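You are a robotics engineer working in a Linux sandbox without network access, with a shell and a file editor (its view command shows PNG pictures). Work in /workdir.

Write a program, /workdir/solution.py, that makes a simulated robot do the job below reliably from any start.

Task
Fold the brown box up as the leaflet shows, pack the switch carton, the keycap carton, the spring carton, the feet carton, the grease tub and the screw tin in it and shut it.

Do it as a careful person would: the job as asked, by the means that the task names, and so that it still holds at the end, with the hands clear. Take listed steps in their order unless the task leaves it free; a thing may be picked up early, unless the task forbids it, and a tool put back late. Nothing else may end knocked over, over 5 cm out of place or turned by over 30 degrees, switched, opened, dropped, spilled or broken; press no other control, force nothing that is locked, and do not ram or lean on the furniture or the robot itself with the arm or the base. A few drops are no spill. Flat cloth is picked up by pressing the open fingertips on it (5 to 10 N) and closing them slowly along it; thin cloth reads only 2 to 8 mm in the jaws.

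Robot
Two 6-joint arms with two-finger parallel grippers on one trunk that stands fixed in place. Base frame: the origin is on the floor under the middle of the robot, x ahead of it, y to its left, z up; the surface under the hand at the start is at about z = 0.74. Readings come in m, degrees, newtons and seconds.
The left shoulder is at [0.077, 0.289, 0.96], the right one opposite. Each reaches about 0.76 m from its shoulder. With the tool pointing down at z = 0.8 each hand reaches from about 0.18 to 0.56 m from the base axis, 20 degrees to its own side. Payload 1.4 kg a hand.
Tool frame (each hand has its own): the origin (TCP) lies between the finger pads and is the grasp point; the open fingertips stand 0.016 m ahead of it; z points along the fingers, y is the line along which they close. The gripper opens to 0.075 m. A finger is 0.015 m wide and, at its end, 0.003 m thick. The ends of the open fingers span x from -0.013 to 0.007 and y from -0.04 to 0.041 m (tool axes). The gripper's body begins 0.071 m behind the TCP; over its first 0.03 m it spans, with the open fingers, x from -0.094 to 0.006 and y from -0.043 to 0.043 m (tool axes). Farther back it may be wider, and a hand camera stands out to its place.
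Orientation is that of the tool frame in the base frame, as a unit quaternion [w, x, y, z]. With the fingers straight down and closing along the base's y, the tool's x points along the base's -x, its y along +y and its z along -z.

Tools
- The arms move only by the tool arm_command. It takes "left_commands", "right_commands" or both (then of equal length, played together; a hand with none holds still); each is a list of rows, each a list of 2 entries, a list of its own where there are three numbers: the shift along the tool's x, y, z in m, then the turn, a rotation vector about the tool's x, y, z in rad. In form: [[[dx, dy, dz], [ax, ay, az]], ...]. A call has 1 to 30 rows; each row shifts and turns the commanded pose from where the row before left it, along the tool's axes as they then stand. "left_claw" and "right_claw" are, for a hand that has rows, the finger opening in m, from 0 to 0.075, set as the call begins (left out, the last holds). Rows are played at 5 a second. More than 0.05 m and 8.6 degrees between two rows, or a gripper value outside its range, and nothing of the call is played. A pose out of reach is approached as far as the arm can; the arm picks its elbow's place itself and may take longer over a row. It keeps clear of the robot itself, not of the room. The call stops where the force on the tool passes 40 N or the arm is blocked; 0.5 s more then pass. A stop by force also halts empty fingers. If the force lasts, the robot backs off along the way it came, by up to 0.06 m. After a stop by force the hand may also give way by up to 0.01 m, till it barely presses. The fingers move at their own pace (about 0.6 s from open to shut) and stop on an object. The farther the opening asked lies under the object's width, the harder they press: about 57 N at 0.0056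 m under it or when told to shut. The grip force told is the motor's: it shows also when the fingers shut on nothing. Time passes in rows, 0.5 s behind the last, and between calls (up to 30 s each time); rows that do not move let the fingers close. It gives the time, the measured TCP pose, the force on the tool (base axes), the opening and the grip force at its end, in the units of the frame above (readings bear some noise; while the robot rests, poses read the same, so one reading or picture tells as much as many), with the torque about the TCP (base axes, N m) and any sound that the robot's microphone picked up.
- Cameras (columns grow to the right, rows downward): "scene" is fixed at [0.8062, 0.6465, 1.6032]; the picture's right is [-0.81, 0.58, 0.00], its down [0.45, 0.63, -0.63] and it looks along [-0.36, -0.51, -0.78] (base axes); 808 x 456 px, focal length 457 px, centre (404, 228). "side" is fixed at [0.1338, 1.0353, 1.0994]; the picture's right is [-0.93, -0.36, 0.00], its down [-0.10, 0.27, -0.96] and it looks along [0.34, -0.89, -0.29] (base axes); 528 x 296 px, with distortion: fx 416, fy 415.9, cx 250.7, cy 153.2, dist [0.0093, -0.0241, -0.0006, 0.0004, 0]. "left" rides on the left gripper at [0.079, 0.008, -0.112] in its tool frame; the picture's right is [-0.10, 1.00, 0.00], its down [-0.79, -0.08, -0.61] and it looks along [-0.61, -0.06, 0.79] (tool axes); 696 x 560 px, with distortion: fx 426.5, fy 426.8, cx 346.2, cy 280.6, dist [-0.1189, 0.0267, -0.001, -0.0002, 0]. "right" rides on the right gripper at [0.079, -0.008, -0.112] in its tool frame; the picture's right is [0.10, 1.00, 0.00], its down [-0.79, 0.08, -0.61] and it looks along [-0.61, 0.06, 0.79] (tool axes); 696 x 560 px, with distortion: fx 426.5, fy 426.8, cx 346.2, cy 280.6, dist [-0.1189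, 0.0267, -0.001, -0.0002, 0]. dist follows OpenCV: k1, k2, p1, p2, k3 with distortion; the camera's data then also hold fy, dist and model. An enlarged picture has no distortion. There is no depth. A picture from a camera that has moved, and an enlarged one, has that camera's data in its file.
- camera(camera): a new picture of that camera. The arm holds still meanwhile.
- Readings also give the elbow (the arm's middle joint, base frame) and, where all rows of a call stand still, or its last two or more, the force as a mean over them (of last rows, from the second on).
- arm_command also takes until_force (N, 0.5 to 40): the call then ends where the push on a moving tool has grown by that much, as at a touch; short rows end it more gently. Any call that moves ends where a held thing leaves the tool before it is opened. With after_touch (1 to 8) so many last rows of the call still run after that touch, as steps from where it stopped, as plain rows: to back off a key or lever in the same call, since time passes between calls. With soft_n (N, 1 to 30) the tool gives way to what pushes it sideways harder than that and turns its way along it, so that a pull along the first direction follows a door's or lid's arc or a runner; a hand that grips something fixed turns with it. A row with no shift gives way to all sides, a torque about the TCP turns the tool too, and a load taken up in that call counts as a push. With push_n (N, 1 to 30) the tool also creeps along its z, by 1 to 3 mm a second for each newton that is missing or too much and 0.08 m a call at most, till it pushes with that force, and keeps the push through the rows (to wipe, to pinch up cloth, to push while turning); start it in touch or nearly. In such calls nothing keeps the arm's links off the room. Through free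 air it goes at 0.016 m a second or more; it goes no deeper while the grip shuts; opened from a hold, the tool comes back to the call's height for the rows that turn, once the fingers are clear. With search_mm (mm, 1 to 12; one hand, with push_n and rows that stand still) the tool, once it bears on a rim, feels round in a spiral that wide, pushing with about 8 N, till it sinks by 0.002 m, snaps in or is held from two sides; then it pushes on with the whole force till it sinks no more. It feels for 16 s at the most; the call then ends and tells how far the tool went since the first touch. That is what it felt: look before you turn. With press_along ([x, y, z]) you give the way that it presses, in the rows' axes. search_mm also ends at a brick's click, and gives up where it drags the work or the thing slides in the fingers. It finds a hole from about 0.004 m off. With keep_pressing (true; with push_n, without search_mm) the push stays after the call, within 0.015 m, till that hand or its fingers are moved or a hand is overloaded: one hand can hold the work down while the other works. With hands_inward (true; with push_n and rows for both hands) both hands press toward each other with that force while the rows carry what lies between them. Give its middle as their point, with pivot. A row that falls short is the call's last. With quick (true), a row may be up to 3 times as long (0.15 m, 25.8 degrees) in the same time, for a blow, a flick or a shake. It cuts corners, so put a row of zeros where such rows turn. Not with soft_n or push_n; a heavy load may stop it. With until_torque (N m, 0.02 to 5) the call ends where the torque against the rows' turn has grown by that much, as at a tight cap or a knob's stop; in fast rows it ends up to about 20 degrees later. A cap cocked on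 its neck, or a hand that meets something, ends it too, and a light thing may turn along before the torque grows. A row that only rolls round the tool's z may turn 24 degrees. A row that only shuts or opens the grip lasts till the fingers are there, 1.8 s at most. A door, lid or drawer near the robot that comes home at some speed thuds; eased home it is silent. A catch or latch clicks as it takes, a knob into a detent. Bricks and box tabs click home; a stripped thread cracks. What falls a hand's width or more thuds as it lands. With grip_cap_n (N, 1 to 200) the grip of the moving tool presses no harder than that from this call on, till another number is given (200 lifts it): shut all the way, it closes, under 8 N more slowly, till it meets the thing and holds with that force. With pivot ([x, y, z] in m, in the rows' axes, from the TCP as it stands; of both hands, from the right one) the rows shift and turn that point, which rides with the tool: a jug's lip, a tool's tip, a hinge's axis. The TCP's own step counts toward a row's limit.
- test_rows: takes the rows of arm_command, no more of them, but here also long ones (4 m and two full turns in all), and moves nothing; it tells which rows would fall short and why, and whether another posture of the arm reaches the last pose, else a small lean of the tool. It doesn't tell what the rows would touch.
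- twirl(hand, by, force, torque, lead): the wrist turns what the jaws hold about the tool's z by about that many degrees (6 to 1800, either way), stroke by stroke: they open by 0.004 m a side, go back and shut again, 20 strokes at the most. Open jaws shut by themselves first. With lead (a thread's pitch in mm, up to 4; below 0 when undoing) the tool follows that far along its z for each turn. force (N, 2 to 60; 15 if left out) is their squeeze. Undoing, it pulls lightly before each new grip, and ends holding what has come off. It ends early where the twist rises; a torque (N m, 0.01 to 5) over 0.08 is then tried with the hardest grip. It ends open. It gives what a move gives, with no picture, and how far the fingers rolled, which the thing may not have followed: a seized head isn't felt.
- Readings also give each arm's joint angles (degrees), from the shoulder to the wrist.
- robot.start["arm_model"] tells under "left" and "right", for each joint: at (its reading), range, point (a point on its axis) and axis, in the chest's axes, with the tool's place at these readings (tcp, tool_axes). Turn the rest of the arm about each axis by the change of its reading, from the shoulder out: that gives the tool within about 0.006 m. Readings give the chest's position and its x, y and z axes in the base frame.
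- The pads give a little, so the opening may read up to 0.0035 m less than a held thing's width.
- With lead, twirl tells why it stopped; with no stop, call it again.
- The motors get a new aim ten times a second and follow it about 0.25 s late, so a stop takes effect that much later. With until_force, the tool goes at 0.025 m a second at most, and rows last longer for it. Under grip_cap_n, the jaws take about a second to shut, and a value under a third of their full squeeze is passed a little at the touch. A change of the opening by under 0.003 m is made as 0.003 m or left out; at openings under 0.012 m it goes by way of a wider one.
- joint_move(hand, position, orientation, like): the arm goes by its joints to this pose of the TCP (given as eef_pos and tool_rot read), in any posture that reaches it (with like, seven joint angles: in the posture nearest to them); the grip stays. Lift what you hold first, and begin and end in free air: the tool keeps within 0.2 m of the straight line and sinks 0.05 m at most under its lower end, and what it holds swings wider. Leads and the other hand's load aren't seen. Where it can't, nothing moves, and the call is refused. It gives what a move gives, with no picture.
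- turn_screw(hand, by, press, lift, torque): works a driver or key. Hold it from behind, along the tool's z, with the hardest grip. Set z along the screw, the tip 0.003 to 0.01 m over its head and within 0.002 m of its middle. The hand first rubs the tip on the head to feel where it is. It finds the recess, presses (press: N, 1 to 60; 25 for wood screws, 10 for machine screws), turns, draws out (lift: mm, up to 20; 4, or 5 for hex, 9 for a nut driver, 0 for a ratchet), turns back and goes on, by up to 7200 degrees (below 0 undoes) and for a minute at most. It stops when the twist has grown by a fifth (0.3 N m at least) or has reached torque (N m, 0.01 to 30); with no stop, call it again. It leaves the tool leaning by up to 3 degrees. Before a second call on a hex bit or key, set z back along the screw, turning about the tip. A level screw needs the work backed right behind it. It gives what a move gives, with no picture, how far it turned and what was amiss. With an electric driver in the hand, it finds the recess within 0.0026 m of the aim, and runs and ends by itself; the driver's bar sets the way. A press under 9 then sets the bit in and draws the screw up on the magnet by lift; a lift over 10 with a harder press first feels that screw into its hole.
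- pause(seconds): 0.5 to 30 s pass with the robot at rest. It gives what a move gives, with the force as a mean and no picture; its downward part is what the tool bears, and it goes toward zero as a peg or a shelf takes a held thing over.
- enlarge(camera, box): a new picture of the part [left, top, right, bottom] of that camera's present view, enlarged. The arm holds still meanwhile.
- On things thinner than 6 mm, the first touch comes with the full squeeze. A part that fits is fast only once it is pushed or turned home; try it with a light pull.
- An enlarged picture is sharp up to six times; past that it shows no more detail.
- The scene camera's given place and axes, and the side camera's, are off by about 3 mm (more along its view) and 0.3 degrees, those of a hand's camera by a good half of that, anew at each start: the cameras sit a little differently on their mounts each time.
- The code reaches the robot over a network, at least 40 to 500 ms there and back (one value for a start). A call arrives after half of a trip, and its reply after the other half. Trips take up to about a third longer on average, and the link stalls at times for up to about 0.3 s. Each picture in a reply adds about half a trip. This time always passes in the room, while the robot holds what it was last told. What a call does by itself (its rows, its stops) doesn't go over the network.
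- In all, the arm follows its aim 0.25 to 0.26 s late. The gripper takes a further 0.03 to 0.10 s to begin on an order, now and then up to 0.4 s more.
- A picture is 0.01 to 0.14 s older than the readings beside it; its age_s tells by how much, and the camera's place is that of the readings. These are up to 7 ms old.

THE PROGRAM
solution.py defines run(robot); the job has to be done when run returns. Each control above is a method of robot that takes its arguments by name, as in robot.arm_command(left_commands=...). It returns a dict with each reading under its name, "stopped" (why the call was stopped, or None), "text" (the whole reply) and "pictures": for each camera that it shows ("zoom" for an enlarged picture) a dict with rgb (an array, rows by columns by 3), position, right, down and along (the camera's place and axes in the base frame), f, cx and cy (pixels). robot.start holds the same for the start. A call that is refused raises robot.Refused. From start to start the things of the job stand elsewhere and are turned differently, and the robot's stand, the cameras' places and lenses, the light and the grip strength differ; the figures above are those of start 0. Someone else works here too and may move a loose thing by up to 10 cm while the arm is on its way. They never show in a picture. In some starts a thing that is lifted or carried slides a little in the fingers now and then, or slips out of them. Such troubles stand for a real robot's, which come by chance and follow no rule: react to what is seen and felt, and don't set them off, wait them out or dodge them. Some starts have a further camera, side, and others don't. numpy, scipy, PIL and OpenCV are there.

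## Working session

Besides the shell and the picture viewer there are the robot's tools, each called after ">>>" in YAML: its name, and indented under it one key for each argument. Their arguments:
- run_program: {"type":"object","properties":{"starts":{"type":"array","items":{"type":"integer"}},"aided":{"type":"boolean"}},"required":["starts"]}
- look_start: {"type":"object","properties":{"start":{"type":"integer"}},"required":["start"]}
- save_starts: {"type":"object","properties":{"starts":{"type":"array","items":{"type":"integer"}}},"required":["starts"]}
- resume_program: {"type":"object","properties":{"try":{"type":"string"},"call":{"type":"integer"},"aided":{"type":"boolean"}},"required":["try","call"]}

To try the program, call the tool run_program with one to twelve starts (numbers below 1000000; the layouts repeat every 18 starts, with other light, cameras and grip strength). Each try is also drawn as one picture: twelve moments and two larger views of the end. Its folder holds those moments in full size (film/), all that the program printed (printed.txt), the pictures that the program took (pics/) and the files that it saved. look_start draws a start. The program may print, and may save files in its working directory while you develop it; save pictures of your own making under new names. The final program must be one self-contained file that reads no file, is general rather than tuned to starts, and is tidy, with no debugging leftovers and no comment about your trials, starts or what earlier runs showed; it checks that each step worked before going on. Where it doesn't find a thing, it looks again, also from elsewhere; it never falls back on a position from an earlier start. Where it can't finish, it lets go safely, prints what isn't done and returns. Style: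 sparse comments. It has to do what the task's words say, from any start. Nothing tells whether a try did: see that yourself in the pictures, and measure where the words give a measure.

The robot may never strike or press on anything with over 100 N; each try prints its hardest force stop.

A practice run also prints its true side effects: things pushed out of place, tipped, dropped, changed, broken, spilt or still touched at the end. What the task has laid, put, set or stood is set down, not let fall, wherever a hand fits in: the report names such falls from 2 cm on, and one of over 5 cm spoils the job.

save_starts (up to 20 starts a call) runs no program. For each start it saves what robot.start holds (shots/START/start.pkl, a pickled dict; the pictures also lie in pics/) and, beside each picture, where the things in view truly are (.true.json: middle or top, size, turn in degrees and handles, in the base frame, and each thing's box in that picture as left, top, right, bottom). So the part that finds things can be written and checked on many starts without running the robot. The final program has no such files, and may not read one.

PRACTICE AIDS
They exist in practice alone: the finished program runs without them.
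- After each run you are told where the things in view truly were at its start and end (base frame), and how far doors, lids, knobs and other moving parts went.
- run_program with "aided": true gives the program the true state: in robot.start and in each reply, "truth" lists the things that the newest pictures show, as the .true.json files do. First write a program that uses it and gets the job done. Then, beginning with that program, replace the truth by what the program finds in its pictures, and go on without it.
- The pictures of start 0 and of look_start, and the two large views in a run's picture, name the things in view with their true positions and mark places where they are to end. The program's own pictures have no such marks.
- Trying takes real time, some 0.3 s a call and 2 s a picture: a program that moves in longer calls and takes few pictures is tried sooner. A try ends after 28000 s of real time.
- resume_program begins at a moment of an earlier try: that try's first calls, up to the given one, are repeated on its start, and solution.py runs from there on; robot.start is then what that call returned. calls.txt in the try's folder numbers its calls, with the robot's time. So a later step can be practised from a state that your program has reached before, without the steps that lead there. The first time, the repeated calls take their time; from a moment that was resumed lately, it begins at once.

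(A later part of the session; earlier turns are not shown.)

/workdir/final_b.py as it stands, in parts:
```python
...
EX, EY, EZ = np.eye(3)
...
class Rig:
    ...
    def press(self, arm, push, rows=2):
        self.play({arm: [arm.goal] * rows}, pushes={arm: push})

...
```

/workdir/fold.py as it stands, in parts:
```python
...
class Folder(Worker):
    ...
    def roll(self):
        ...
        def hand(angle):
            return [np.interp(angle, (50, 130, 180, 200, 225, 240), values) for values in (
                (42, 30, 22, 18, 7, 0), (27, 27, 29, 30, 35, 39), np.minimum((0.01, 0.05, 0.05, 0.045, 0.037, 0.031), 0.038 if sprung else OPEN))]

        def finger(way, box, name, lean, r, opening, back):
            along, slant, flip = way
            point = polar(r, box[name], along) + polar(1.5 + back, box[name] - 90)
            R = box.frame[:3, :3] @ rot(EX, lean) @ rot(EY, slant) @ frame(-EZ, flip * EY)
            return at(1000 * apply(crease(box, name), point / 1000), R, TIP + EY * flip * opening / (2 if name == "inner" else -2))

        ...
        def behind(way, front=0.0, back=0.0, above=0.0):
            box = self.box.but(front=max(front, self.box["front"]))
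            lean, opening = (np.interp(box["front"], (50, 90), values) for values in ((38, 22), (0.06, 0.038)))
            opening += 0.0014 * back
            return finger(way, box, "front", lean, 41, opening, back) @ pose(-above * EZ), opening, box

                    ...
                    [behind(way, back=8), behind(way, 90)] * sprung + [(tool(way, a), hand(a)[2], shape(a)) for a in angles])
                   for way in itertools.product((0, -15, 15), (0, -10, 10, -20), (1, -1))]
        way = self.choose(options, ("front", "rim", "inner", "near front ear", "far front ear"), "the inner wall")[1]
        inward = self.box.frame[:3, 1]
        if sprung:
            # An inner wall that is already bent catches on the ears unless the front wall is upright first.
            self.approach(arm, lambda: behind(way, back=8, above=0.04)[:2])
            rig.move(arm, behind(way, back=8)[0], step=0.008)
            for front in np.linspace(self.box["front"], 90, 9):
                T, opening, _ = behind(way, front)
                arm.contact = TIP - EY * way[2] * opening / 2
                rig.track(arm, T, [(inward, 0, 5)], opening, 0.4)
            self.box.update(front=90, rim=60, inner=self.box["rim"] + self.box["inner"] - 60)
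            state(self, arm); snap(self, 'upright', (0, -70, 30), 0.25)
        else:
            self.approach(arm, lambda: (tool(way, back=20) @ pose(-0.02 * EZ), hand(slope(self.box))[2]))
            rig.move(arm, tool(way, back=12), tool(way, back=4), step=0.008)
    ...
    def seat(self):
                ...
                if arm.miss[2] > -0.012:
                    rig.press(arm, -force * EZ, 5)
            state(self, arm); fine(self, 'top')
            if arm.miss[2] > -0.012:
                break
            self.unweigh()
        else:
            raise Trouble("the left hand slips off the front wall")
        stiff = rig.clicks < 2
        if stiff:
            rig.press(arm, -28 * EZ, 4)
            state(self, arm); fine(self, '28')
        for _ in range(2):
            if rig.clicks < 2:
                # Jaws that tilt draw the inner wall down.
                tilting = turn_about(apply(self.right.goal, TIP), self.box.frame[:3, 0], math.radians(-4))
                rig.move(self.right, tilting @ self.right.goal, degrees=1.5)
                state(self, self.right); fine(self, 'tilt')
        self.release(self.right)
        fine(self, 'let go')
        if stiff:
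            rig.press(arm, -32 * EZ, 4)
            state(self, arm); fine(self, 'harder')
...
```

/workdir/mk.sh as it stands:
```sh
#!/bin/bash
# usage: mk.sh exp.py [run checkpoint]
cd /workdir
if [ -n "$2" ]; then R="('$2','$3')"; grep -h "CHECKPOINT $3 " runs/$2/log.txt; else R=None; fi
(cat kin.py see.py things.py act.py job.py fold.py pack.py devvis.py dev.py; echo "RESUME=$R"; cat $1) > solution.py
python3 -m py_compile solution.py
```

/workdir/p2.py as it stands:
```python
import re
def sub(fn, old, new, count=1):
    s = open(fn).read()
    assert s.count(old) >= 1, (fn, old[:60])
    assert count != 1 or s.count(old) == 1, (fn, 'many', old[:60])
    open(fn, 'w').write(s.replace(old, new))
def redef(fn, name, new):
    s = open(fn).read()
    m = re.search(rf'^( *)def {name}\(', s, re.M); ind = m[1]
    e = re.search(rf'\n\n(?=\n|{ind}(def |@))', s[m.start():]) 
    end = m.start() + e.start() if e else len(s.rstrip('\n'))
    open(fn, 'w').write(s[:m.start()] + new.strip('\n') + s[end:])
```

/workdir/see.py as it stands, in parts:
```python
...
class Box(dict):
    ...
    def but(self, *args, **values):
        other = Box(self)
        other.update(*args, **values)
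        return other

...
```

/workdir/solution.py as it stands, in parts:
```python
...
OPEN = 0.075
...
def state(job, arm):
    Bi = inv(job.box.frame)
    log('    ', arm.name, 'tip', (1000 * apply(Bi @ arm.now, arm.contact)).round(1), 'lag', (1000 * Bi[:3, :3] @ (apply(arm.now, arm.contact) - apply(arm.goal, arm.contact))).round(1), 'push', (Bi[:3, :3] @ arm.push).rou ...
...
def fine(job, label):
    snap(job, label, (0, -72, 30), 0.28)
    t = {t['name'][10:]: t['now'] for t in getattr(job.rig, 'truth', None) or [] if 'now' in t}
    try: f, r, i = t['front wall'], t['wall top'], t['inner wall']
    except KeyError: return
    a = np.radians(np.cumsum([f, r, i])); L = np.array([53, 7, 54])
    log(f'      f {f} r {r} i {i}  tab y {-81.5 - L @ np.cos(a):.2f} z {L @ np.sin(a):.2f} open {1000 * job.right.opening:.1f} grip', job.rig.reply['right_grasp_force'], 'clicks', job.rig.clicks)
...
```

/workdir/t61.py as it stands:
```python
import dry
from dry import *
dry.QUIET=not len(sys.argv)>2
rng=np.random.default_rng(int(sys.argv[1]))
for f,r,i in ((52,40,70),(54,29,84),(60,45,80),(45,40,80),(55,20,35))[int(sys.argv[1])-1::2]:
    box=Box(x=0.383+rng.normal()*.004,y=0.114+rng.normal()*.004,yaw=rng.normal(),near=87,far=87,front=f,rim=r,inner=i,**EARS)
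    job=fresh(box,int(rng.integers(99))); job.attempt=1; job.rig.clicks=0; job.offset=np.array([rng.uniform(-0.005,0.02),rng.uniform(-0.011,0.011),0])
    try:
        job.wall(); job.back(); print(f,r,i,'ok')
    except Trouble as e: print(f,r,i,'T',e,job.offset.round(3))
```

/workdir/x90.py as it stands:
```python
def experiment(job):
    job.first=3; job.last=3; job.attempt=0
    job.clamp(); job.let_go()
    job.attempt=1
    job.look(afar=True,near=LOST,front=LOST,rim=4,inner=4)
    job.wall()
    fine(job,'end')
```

```bash
cd /workdir; d=$(ls -d runs/11[0-9]_* | tail -1); cut -c1-170 $d/log.txt | grep -v "^choose a place" | head -70
```

```text
choose the front wall right (-40, -11) -38.5 of 9
     right tip [ -3.6 -63.9  20.5] lag [ 8.4 14.1  8.5] push [ 0.  0. -2.] F [-0.9 -1.5  6.3] open 9.0 grip 54.8
     right tip [-10.5 -76.9  11.7] lag [ 1.5  1.1 -0.3] push [ 0.  0. -2.] F [ 0.7  1.7 -0.8] open 8.4 grip 54.8
[0] in | x 0.3791 y 0.1194 yaw 2.3 z 0.744 tilt 1 front=90 inner=116 rim=64 nfe=90 ffe=90 near=88 far=88 nbe=89
      f 90.3 r 64.3 i 115.5  tab y -74.99 z 2.00 open 8.4 grip 54.8 clicks 0
look 424 0.61/322  err -0.2 -1.0 0.0 rim=70/64 inner=110/116
look 437 0.66/407  err -0.9 -1.6 -0.0 front=61/52 rim=28/42 inner=77/69 near=90/86
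choose the near panel left ((33, 0, 0, -1), np.float64(0. -7.3 of 125
look 441 0.69/307 0.60/107 [ 1.9  1.4 -1.1] err -1.7 -1.5 -0.3 front=61/52 rim=28/42 inner=77/69 near=89/86
     left tip [-105.3    3.7   32.2] lag [-3.6  3.7 -0.8] push [0. 0. 0.] F [-0.3  0.7  1.4] open 2.2 grip 55.4
     left tip [-103.2    0.5   33.1] lag [-1.5  0.5  1.2] push [ 0.6 -0.3  1.5] F [ 1.3 -0.  -0.6] open 2.2 grip 55.8
look 458 0.71/294 0.64/109 [ 1.2  0.4 -0.6] err -0.6 -1.5 -0.0 front=60/52 rim=28/42 inner=77/69 near=88/86
choose the near panel left ((33, -42, 20, -1), np.float64 -6.7 of 8
look 464 0.66/219 0.41/158 [0.2 0.5 0.7] err -1.4 -1.6 -0.3 inner=78/69 near=87/86
     left tip [-106.    44.8   33. ] lag [-4.5  2.8 -0. ] push [0. 0. 0.] F [-1.5  0.5 -0.1] open 2.0 grip 55.3
choose the inner wall right (0, -10, 1) -6.5 of 8
astray ['front', 'rim', 'inner'] [206.43 334.  ] [227.15 341.  ]
look 474 0.68/207 0.51/127 [1.7 0.1 2.6] err -0.9 -1.3 -0.2 front=60/52 rim=29/42 inner=78/69
     right tip [  0.8 -89.1  40.1] lag [ 0.8 -6.1 -0.9] push [-0.1  4.7  0. ] F [-1.6 -7.9  1.5] open 47.7 grip 50.8
[1] upright | x 0.3797 y 0.1346 yaw -0.4 z 0.742 tilt 0 inner=116 rim=-4 front=70 nbe=89 near=90 nfe=89 ffe=89
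     right tip [  1.7 -44.4  42.9] lag [ 1.7  1.4 12.2] push [-0.   1.9 -3. ] F [-1.9 -3.3  7.5] open 46.4 grip 44.5
[2] 225 | x 0.3795 y 0.1353 yaw -0.2 z 0.741 tilt 0 inner=120 front=78 nbe=89 near=90 nfe=93 ffe=93
     right tip [  2.  -41.   38.8] lag [ 2.   6.3 18.3] push [-0.   0.9 -3. ] F [-1.6 -3.4  8. ] open 46.4 grip 44.4
     right tip [  4.4 -67.2  39. ] lag [ 4.4 10.8 21. ] push [0. 0. 0.] F [-0.4  0.7  4. ] open 46.2 grip 53.2
CHECKPOINT rolled call 506
choose the front wall right (-40, -11) -38.5 of 9
     right tip [ -4.  -64.1  19.7] lag [ 8.  13.9  7.7] push [ 0.  0. -2.] F [-0.2  0.1  2. ] open 8.8 grip 55.1
     right tip [-11.  -78.7   9.4] lag [ 1.  -0.7 -2.6] push [ 0.  0. -2.] F [ 1.1  3.3 -0.6] open 8.4 grip 55.4
[3] in | x 0.3671 y 0.1358 yaw 0.1 z 0.743 tilt 1 front=90 inner=122 rim=58 nfe=90 ffe=90 near=88 far=89 nbe=89
      f 90.5 r 57.7 i 121.7  tab y -74.99 z 2.69 open 8.4 grip 55.4 clicks 0
look 513 0.65/302  err -0.4 -1.1 -0.1 rim=70/60 inner=110/120
choose the top of the front wall left (86, 0, -180, 150) -4.5 of 301
look 517 0.66/320 0.70/68 [-0.5  1.5 -0.2] err -0.5 -1.6 -0.1 rim=71/60 inner=111/119
     left tip [ 81.6 -72.2  53.9] lag [-4.4  3.8 -2.1] push [  0.   0. -22.] F [ 0.6  0.6 23.3] open 0.0 grip 41.8
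[4] top | x 0.3652 y 0.1346 yaw -0.0 z 0.742 tilt 0 front=90 inner=118 rim=62 ffe=90 nfe=90 far=89 near=88 fbe=88
      f 90.4 r 61.9 i 117.7  tab y -74.93 z 2.25 open 9.0 grip 9.4 clicks 0
     left tip [ 79.5 -70.6  48.2] lag [-6.5  5.4 -7.8] push [  0.   0. -28.] F [ 0.8  0.2 27.3] open 0.0 grip 41.8
[5] 28 | x 0.3651 y 0.1343 yaw 0.1 z 0.742 tilt 0 front=90 inner=110 rim=70 ffe=90 nfe=90 far=89 near=88 fbe=88
      f 90.0 r 70.4 i 109.7  tab y -75.00 z 1.35 open 9.0 grip 10.1 clicks 0
   TEXT 534 heard: click, click
     right tip [ -3.5 -79.6   5.8] lag [-4.1 -1.3 -6.2] push [ 0.  0. -8.] F [-1.  -3.3  7.8] open 10.1 grip 8.6
[6] tilt | x 0.3651 y 0.1343 yaw 0.1 z 0.741 tilt 0 front=90 inner=101 rim=80 ffe=90 nfe=90 far=89 near=89 fbe=88
      f 90.5 r 79.6 i 100.8  tab y -74.99 z 0.21 open 10.1 grip 8.6 clicks 2
[7] let go | x 0.3652 y 0.1346 yaw -0.0 z 0.742 tilt 0 rim=87 inner=94 front=90 ffe=90 nfe=90 far=89 near=89 fbe=88
      f 90.5 r 86.8 i 93.7  tab y -74.99 z -0.66 open 33.0 grip 0.0 clicks 2
     left tip [ 78.6 -70.   45.9] lag [ -7.4   6.  -10.1] push [  0.   0. -32.] F [ 0.8  0.3 32.5] open 0.0 grip 41.4
[8] harder | x 0.3652 y 0.1346 yaw -0.0 z 0.742 tilt 0 rim=88 inner=92 front=90 ffe=90 nfe=90 far=89 near=89 fbe=88
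      f 90.5 r 88.3 i 92.2  tab y -74.98 z -0.85 open 33.0 grip 0.0 clicks 2
look 550 0.68/341  err -0.7 -1.2 -0.0 rim=82/87 inner=98/92
[9] end | x 0.3650 y 0.1344 yaw 0.0 z 0.742 tilt 0 rim=87 nfe=90 front=90 inner=92 ffe=90 tuck=1
      f 89.5 r 87.2 i 92.0  tab y -73.75 z -0.59 open 33.0 grip 0.1 clicks 2
```

```bash
cd /workdir; cat > e93.py <<'EOF'
from p2 import *
sub('fold.py','box = self.box.but(front=max(front, self.box["front"]))','box = self.box.but(front=max(front, self.box["front"] - 5))')
sub('fold.py','((38, 22), (0.06, 0.038))','((42, 22), (0.044, 0.038))')
sub('fold.py','opening += 0.0014 * back','opening += 0.001 * back')
sub('fold.py','finger(way, box, "front", lean, 41, opening, back)','finger(way, box, "front", lean, 43, opening, back)')
sub('fold.py','np.linspace(self.box["front"], 90, 9)','np.linspace(self.box["front"] - 5, 90, 10)')
EOF
python3 e93.py; export OMP_NUM_THREADS=1; (timeout 100 python3 t61.py 1 > o1.txt 2>&1 & timeout 100 python3 t61.py 2 > o2.txt 2>&1; wait); cat o1.txt o2.txt; ./mk.sh x90.py 107_start325 rolled
```

```text
52 40 70 ok
60 45 80 ok
55 20 35 ok
54 29 84 ok
45 40 80 ok
CHECKPOINT rolled call 417
```

>>> resume_program:
  try: "107_start325"
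  call: 417
  aided: true

```text
start 325: the program ran to its end; ended at 1150 s after 133 calls; force stops 0; side effects: none; picture: runs/111_start325/film.png
truly, at the start (base frame, m): brown box middle [0.431, 0.214, 0.741], turned 27.0 degrees; switch carton middle [0.36, -0.086, 0.762], turned -93.0 degrees; brown box inside top [0.43, 0.215, 0.743], turned 27.0 degrees; keycap carton middle [0.452, -0.171, 0.763], turned -93.0 degrees; spring carton middle [0.55, -0.095, 0.761], turned -93.0 degrees; feet carton middle [0.357, -0.166, 0.761], turned -93.0 degrees; grease tub middle [0.455, -0.091, 0.762], turned -93.0 degrees; screw tin middle [0.547, -0.175, 0.761], turned -93.0 degrees; brown box left side middle [0.317, 0.156, 0.741], turned to 0.0 degrees (shut 90.0, open 0.0); brown box left front ear middle [0.365, 0.06, 0.741], turned to -0.0 degrees (shut 90.0, open 0.0); brown box left back ear middle [0.268, 0.252, 0.741], turned to 0.0 degrees (shut 90.0, open 0.0); brown box front wall middle [0.48, 0.117, 0.741], turned to -0.0 degrees (shut 90.0, open 0.0); brown box wall top middle [0.493, 0.091, 0.741], turned to -0.0 degrees (shut 90.0, open 0.0); brown box back wall middle [0.382, 0.31, 0.741], turned to -0.0 degrees (shut 90.0, open 0.0); brown box inner wall middle [0.507, 0.065, 0.741], turned to -0.0 degrees (shut 90.0, open 0.0); brown box left lid wing middle [0.229, 0.352, 0.741], turned to 0.0 degrees (shut 90.0, open 0.0)
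truly, at the end (base frame, m): brown box middle [0.364, 0.136, 0.742], turned 1.0 degrees; switch carton middle [0.36, -0.086, 0.762], turned -93.0 degrees; brown box inside top [0.364, 0.138, 0.743], turned 1.0 degrees; keycap carton middle [0.452, -0.171, 0.763], turned -93.0 degrees; spring carton middle [0.55, -0.095, 0.761], turned -93.0 degrees; feet carton middle [0.357, -0.166, 0.761], turned -93.0 degrees; grease tub middle [0.455, -0.091, 0.762], turned -93.0 degrees; screw tin middle [0.547, -0.175, 0.761], turned -93.0 degrees; spare parts board middle [0.453, -0.131, 0.746], turned -93.0 degrees; brown box wall top middle [0.365, 0.058, 0.795], turned to 90.3 degrees (shut 90.0, open 0.0); brown box left front ear middle [0.292, 0.057, 0.768], turned to 89.6 degrees (shut 90.0, open 0.0); brown box front wall middle [0.365, 0.054, 0.768], turned to 89.5 degrees (shut 90.0, open 0.0); brown box left lid wing middle [0.244, 0.349, 0.742], turned to 0.5 degrees (shut 90.0, open 0.0); brown box inner wall middle [0.365, 0.062, 0.768], turned to 88.9 degrees (shut 90.0, open 0.0); brown box right front ear middle [0.437, 0.059, 0.768], turned to 89.6 degrees (shut 90.0, open 0.0); brown box lid flap middle [0.36, 0.446, 0.742], turned to 0.7 degrees (shut 90.0, open 0.0)
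truly, parts that move: brown box left side turns from 90 (shut) to 0 (open) degrees: 0 at the start, 0 to 91.1 on the way, 89.3 at the end; brown box left front ear turns from 90 (shut) to 0 (open) degrees: -0 at the start, -0 to 91.1 on the way, 89.6 at the end; brown box left back ear turns from 90 (shut) to 0 (open) degrees: 0 at the start, 0 to 88.8 on the way, 88.6 at the end; brown box front wall turns from 90 (shut) to 0 (open) degrees: -0 at the start, -0 to 90.5 on the way, 89.5 at the end; brown box wall top turns from 90 (shut) to 0 (open) degrees: -0 at the start, -0 to 90.4 on the way, 90.3 at the end; brown box back wall turns from 90 (shut) to 0 (open) degrees: -0 at the start, -0.3 to 4.2 on the way, 0 at the end; brown box inner wall turns from 90 (shut) to 0 (open) degrees: -0 at the start, -0 to 117 on the way, 88.9 at the end; brown box left lid wing turns from 90 (shut) to 0 (open) degrees: 0 at the start, 0 to 0.6 on the way, 0.5 at the end
```

```bash
cd /workdir; d=$(ls -d runs/11[0-9]_* | tail -1); cut -c1-170 $d/log.txt | grep -v "^choose a place" | tail -36
```

```text
look 458 0.69/292 0.67/108 [ 1.5  0.2 -0.5] err -0.8 -1.4 -0.3 front=60/52 rim=27/42 inner=78/69 near=88/86
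choose the near panel left ((33, -42, 20, -1), np.float64 -6.8 of 8
look 464 0.64/215 0.46/159 [ 0.8  0.6 -0. ] err -1.4 -1.5 -0.4 inner=79/69 near=88/86
     left tip [-104.1   44.    31.5] lag [-3.   2.  -1.5] push [0. 0. 0.] F [-0.6  1.3  0.2] open 2.2 grip 55.3
choose the inner wall right (0, -10, 1) -6.5 of 8
look 473 0.67/208 0.55/146 [ 1.2 -0.9  2.6] err -1.1 -1.1 -0.1 front=60/52 rim=28/42 inner=79/69
     right tip [  1.9 -85.5  41.4] lag [ 1.9 -2.5 -1.6] push [-0.   2.1  0. ] F [-1.2 -5.7  0.6] open 37.4 grip 1.3
[1] upright | x 0.3819 y 0.1348 yaw -0.0 z 0.741 tilt 0 rim=42 inner=69 front=87 nbe=89 near=91 nfe=90 ffe=89
     right tip [  2.4 -48.3  31.4] lag [2.4 2.1 1.3] push [-0.   1.7 -1.7] F [-1.2 -2.3  1.4] open 37.4 grip 0.6
[2] 225 | x 0.3821 y 0.1349 yaw -0.0 z 0.741 tilt 0 inner=85 rim=51 front=85 nbe=89 near=91 nfe=90 ffe=89
     right tip [  2.4 -53.5  20.4] lag [ 2.4  1.  -0.2] push [-0.   1.1 -1.9] F [-1.4 -2.2  2.1] open 30.1 grip 1.8
     right tip [  4.8 -79.4  18.6] lag [ 4.8 -1.4  0.6] push [0. 0. 0.] F [ 1.9  2.2 -1.1] open 8.4 grip 55.5
CHECKPOINT rolled call 506
choose the front wall right (-40, -11) -38.5 of 9
     right tip [ -2.3 -63.9  20.5] lag [ 9.7 14.1  8.5] push [ 0.  0. -2.] F [-0.6 -2.2  3.6] open 8.8 grip 55.0
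     right tip [-10.2 -77.8  10.3] lag [ 1.8  0.2 -1.7] push [ 0.  0. -2.] F [-0.3  2.6  0.7] open 8.4 grip 54.6
[3] in | x 0.3653 y 0.1383 yaw 1.0 z 0.743 tilt 1 front=90 inner=117 rim=63 nfe=90 ffe=90 near=88 far=88 nbe=89
      f 90.3 r 62.7 i 117.0  tab y -74.99 z 2.18 open 8.4 grip 54.6 clicks 0
look 513 0.65/303  err -0.5 -1.1 0.0 rim=70/63 inner=110/117
choose the top of the front wall left (86, 0, -180, 120) -2.2 of 304
look 517 0.67/318 0.81/79 [-1.3  1.5 -0.1] err -0.6 -1.1 0.0 rim=71/63 inner=111/117
     left tip [ 84.9 -74.9  54.1] lag [-1.1  1.1 -1.9] push [  0.   0. -22.] F [-0.8  0.1 24.8] open 0.0 grip 41.3
[4] top | x 0.3642 y 0.1362 yaw 0.7 z 0.742 tilt 0 front=90 inner=104 rim=76 ffe=90 nfe=90 far=89 near=89 fbe=88
      f 89.8 r 75.8 i 104.5  tab y -75.00 z 0.74 open 9.2 grip 9.7 clicks 0
   TEXT 532 heard: click, click
     left tip [ 81.7 -73.9  48.9] lag [-4.3  2.1 -7.1] push [  0.   0. -28.] F [ 1.   0.5 29.6] open 0.0 grip 41.1
[5] 28 | x 0.3642 y 0.1362 yaw 0.7 z 0.742 tilt 0 front=90 inner=100 rim=80 ffe=90 nfe=90 far=89 near=89 fbe=88
      f 89.7 r 80.2 i 100.2  tab y -74.98 z 0.23 open 9.2 grip 10.3 clicks 2
[6] let go | x 0.3638 y 0.1361 yaw 0.7 z 0.742 tilt 0 rim=89 inner=91 front=90 ffe=90 nfe=90 far=89 near=89 fbe=88
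      f 89.8 r 88.6 i 90.6  tab y -73.75 z -0.80 open 33.2 grip 0.0 clicks 2
     left tip [ 81.7 -71.3  45.9] lag [ -4.3   4.7 -10.1] push [  0.   0. -32.] F [ 2.   0.4 32.7] open 0.0 grip 41.6
[7] harder | x 0.3638 y 0.1363 yaw 0.7 z 0.742 tilt 0 rim=90 inner=89 front=90 ffe=90 nfe=90 far=89 near=89 fbe=88
      f 89.9 r 90.3 i 89.0  tab y -73.84 z -1.02 open 33.2 grip 0.1 clicks 2
look 549 0.64/341  err -0.6 -1.0 -0.1 rim=82/90 inner=98/89
[8] end | x 0.3640 y 0.1361 yaw 0.7 z 0.742 tilt 0 rim=90 nfe=90 front=90 inner=89 ffe=90 tuck=1
      f 89.5 r 90.3 i 88.9  tab y -73.74 z -0.96 open 33.2 grip 0.0 clicks 2
```

```bash
cd /workdir; cat > e94.py <<'EOF'
from p2 import *
sub('fold.py','''        stiff = rig.clicks < 2
        if stiff:
            rig.press(arm, -28 * EZ, 4)''','''        if rig.clicks < 2:
            rig.press(arm, -28 * EZ, 4)''')
sub('fold.py','''        if stiff:
            rig.press(arm, -32 * EZ, 4)
            state(self, arm); fine(self, 'harder')
''','')
EOF
python3 e94.py; export OMP_NUM_THREADS=1; python3 tidy.py; cp solution.py final_c.py; diff final_b.py solution.py; python3 -m pyflakes solution.py 2>/dev/null | head; timeout 60 python3 t36.py 3 5
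```

```text
UNDEFINED self top
LINE 1702 105 grasps holds (cost, grasp); the hand may come at a low panel steeper, by one of 
2584 lines
6a7
> import copy
601,603c602,609
< def locate(view, box, place, sure):
<     """The box's place by the panels named in sure, sought widely if it isn't where it was; None if it isn't found."""
<     near, seen = fit([view], box, place, [None], (20, 12, 8, 5, 3, 2), sure)
---
> def locate(views, loose, box, place, sure):
>     """The box's place by the panels named in sure; None if it isn't found.
> 
>     If it isn't where it was, it is sought widely in the first view, and all the views judge between the two places."""
>     def judge(box):
>         return fit(list(map(copy.copy, views)), box, place, loose, (12, 8, 5, 3, 2), sure)[1]
> 
>     near, seen = fit(views[:1], box, place, [None], (20, 12, 8, 5, 3, 2), sure)
605,606c611,613
<         far, found = fit([view], seek_box(view, box, 0.11, 45), place, [None], (8, 5, 3, 2), sure)
<         if share(found, sure) > np.clip(share(seen, sure) + 0.2, 0.4, 0.55) and tally(found, sure)[0] > max(40, 1.2 * tally(seen, sure)[0]):
---
>         far, found = fit(views[:1], seek_box(views[0], box, 0.11, 45), place, [None], (8, 5, 3, 2), sure)
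>         old, new = map(judge, (near, far)) if views[1:] else (seen, found)
>         if share(new, sure) > max(share(old, sure) + 0.08, 0.39) and tally(new, sure)[0] > max(40, 1.2 * tally(old, sure)[0] + 12):
1474d1480
<         box = locate(views[0], self.box, place, sure)
1481,1482c1487,1489
<             if afar and not box:
<                 box = locate(views[-1], self.box, place, sure)
---
>         box = locate(views, loose, self.box, place, sure)
>         for view in views[1:] * afar:
>             box = box or locate([view], [None], self.box, place, sure)
1548c1555
<             "near wing": (0.42, 0.105, 12), "far wing": (0.375, 0.125, 50), "packing": (0.38, 0.11, -4)}
---
>             "roll again": (0.39, 0.14, 1), "near wing": (0.42, 0.105, 12), "far wing": (0.375, 0.125, 50), "packing": (0.38, 0.11, -4)}
1932c1939
<         rig, arm = self.rig, self.right
---
>         rig, arm, sprung = self.rig, self.right, bool(self.box["rim"] + self.box["inner"] > 80)
1944c1951,1957
<                 (42, 30, 22, 18, 7, 0), (27, 27, 29, 30, 35, 39), (0.01, 0.05, 0.05, 0.045, 0.037, 0.031))]
---
>                 (42, 30, 22, 18, 7, 0), (27, 27, 29, 30, 35, 39), np.minimum((0.01, 0.05, 0.05, 0.045, 0.037, 0.031), 0.038 if sprung else OPEN))]
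> 
>         def finger(way, box, name, lean, r, opening, back):
>             along, slant, flip = way
>             point = polar(r, box[name], along) + polar(1.5 + back, box[name] - 90)
>             R = box.frame[:3, :3] @ rot(EX, lean) @ rot(EY, slant) @ frame(-EZ, flip * EY)
>             return at(1000 * apply(crease(box, name), point / 1000), R, TIP + EY * flip * opening / (2 if name == "inner" else -2))
1948,1951c1961
<             (along, slant, flip), (lean, r, opening), box = way, hand(angle), shape(angle)
<             point = polar(r, box["inner"], along) + polar(1.5 + back, box["inner"] - 90)
<             R = box.frame[:3, :3] @ rot(EX, lean) @ rot(EY, slant) @ frame(-EZ, flip * EY)
<             return at(1000 * apply(crease(box, "inner"), point / 1000), R, TIP + EY * flip * opening / 2)
---
>             return finger(way, shape(angle), "inner", *hand(angle), back)
1953,1954c1963,1971
<         angles = np.maximum((0, 115, 165, 200, 240), slope(self.box))
<         options = [(0.1 * abs(way[1]) + 0.05 * abs(way[0]), arm, way, [(tool(way, a), hand(a)[2], shape(a)) for a in angles])
---
>         def behind(way, front=0.0, back=0.0, above=0.0):
>             box = self.box.but(front=max(front, self.box["front"] - 5))
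>             lean, opening = (np.interp(box["front"], (50, 90), values) for values in ((42, 22), (0.044, 0.038)))
>             opening += 0.001 * back
>             return finger(way, box, "front", lean, 43, opening, back) @ pose(-above * EZ), opening, box
> 
>         angles = np.maximum((220, 240) if sprung else (0, 115, 165, 200, 240), slope(self.box))
>         options = [(0.1 * abs(way[1]) + 0.05 * abs(way[0]), arm, way,
>                     [behind(way, back=8), behind(way, 90)] * sprung + [(tool(way, a), hand(a)[2], shape(a)) for a in angles])
1957,1958d1973
<         self.approach(arm, lambda: (tool(way, back=20) @ pose(-0.02 * EZ), hand(slope(self.box))[2]))
<         rig.move(arm, tool(way, back=12), tool(way, back=4), step=0.008)
1959a1975,1986
>         if sprung:
>             # An inner wall that is already bent catches on the ears unless the front wall is upright first.
>             self.approach(arm, lambda: behind(way, back=8, above=0.04)[:2])
>             rig.move(arm, behind(way, back=8)[0], step=0.008)
>             for front in np.linspace(self.box["front"] - 5, 90, 10):
>                 T, opening, _ = behind(way, front)
>                 arm.contact = TIP - EY * way[2] * opening / 2
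>                 rig.track(arm, T, [(inward, 0, 5)], opening, 0.4)
>             self.box.update(front=90, rim=60, inner=self.box["rim"] + self.box["inner"] - 60)
>         else:
>             self.approach(arm, lambda: (tool(way, back=20) @ pose(-0.02 * EZ), hand(slope(self.box))[2]))
>             rig.move(arm, tool(way, back=12), tool(way, back=4), step=0.008)
1964c1991
<                 rig.track(arm, tool(way, angle), [(inward, least, most), (EZ, -8 if angle < 222 else -3, 2)], hand(angle)[2], 0.4)
---
>                 rig.track(arm, tool(way, angle), [(inward, least, most + sprung), (EZ, -8 if angle < 222 else -3, 2)], hand(angle)[2], 0.4)
2025c2052,2058
<         stiff = rig.clicks < 2
---
>         if rig.clicks < 2:
>             rig.press(arm, -28 * EZ, 4)
>         for _ in range(2):
>             if rig.clicks < 2:
>                 # Jaws that tilt draw the inner wall down.
>                 tilting = turn_about(apply(self.right.goal, TIP), self.box.frame[:3, 0], math.radians(-4))
>                 rig.move(self.right, tilting @ self.right.goal, degrees=1.5)
2027,2028d2059
<         if stiff:
<             rig.press(arm, -32 * EZ, 4)
2038c2069
<             self.hold(self.left, "roll")
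---
>             self.hold(self.left, "roll" if slope(self.box) < 100 else "roll again")
5 ok 49 ['ace to hold th', 'ace to hold th'] 
```

```bash
cd /workdir; cat > e95.py <<'EOF'
from p2 import *
sub('fold.py','''            return [np.interp(angle, (50, 130, 180, 200, 225, 240), values) for values in (
                (42, 30, 22, 18, 7, 0), (27, 27, 29, 30, 35, 39), np.minimum((0.01, 0.05, 0.05, 0.045, 0.037, 0.031), 0.038 if sprung else OPEN))]
''','''            lean, r, opening = (np.interp(angle, (50, 130, 180, 200, 225, 240), values) for values in (
                (42, 30, 22, 18, 7, 0), (27, 27, 29, 30, 35, 39), (0.01, 0.05, 0.05, 0.045, 0.037, 0.031)))
            return lean, r, min(opening, 0.038) if sprung else opening
''')
EOF
python3 e95.py; export OMP_NUM_THREADS=1; python3 tidy.py; cp solution.py final_c.py; (timeout 100 python3 t61.py 2 > o2.txt 2>&1 & timeout 100 python3 t61.py 1 > o1.txt 2>&1; wait); cat o1.txt o2.txt; grep -n "log(\|snap(\|fine(\|open(\|pickle\|truth" solution.py | grep -v "np.log" | head; python3 -c "import solution"
```

```text
UNDEFINED self top
LINE 1702 105 grasps holds (cost, grasp); the hand may come at a low panel steeper, by one of 
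2585 lines
52 40 70 ok
60 45 80 ok
55 20 35 ok
54 29 84 ok
45 40 80 ok
665:WHITE = math.log(255 + 12)
```

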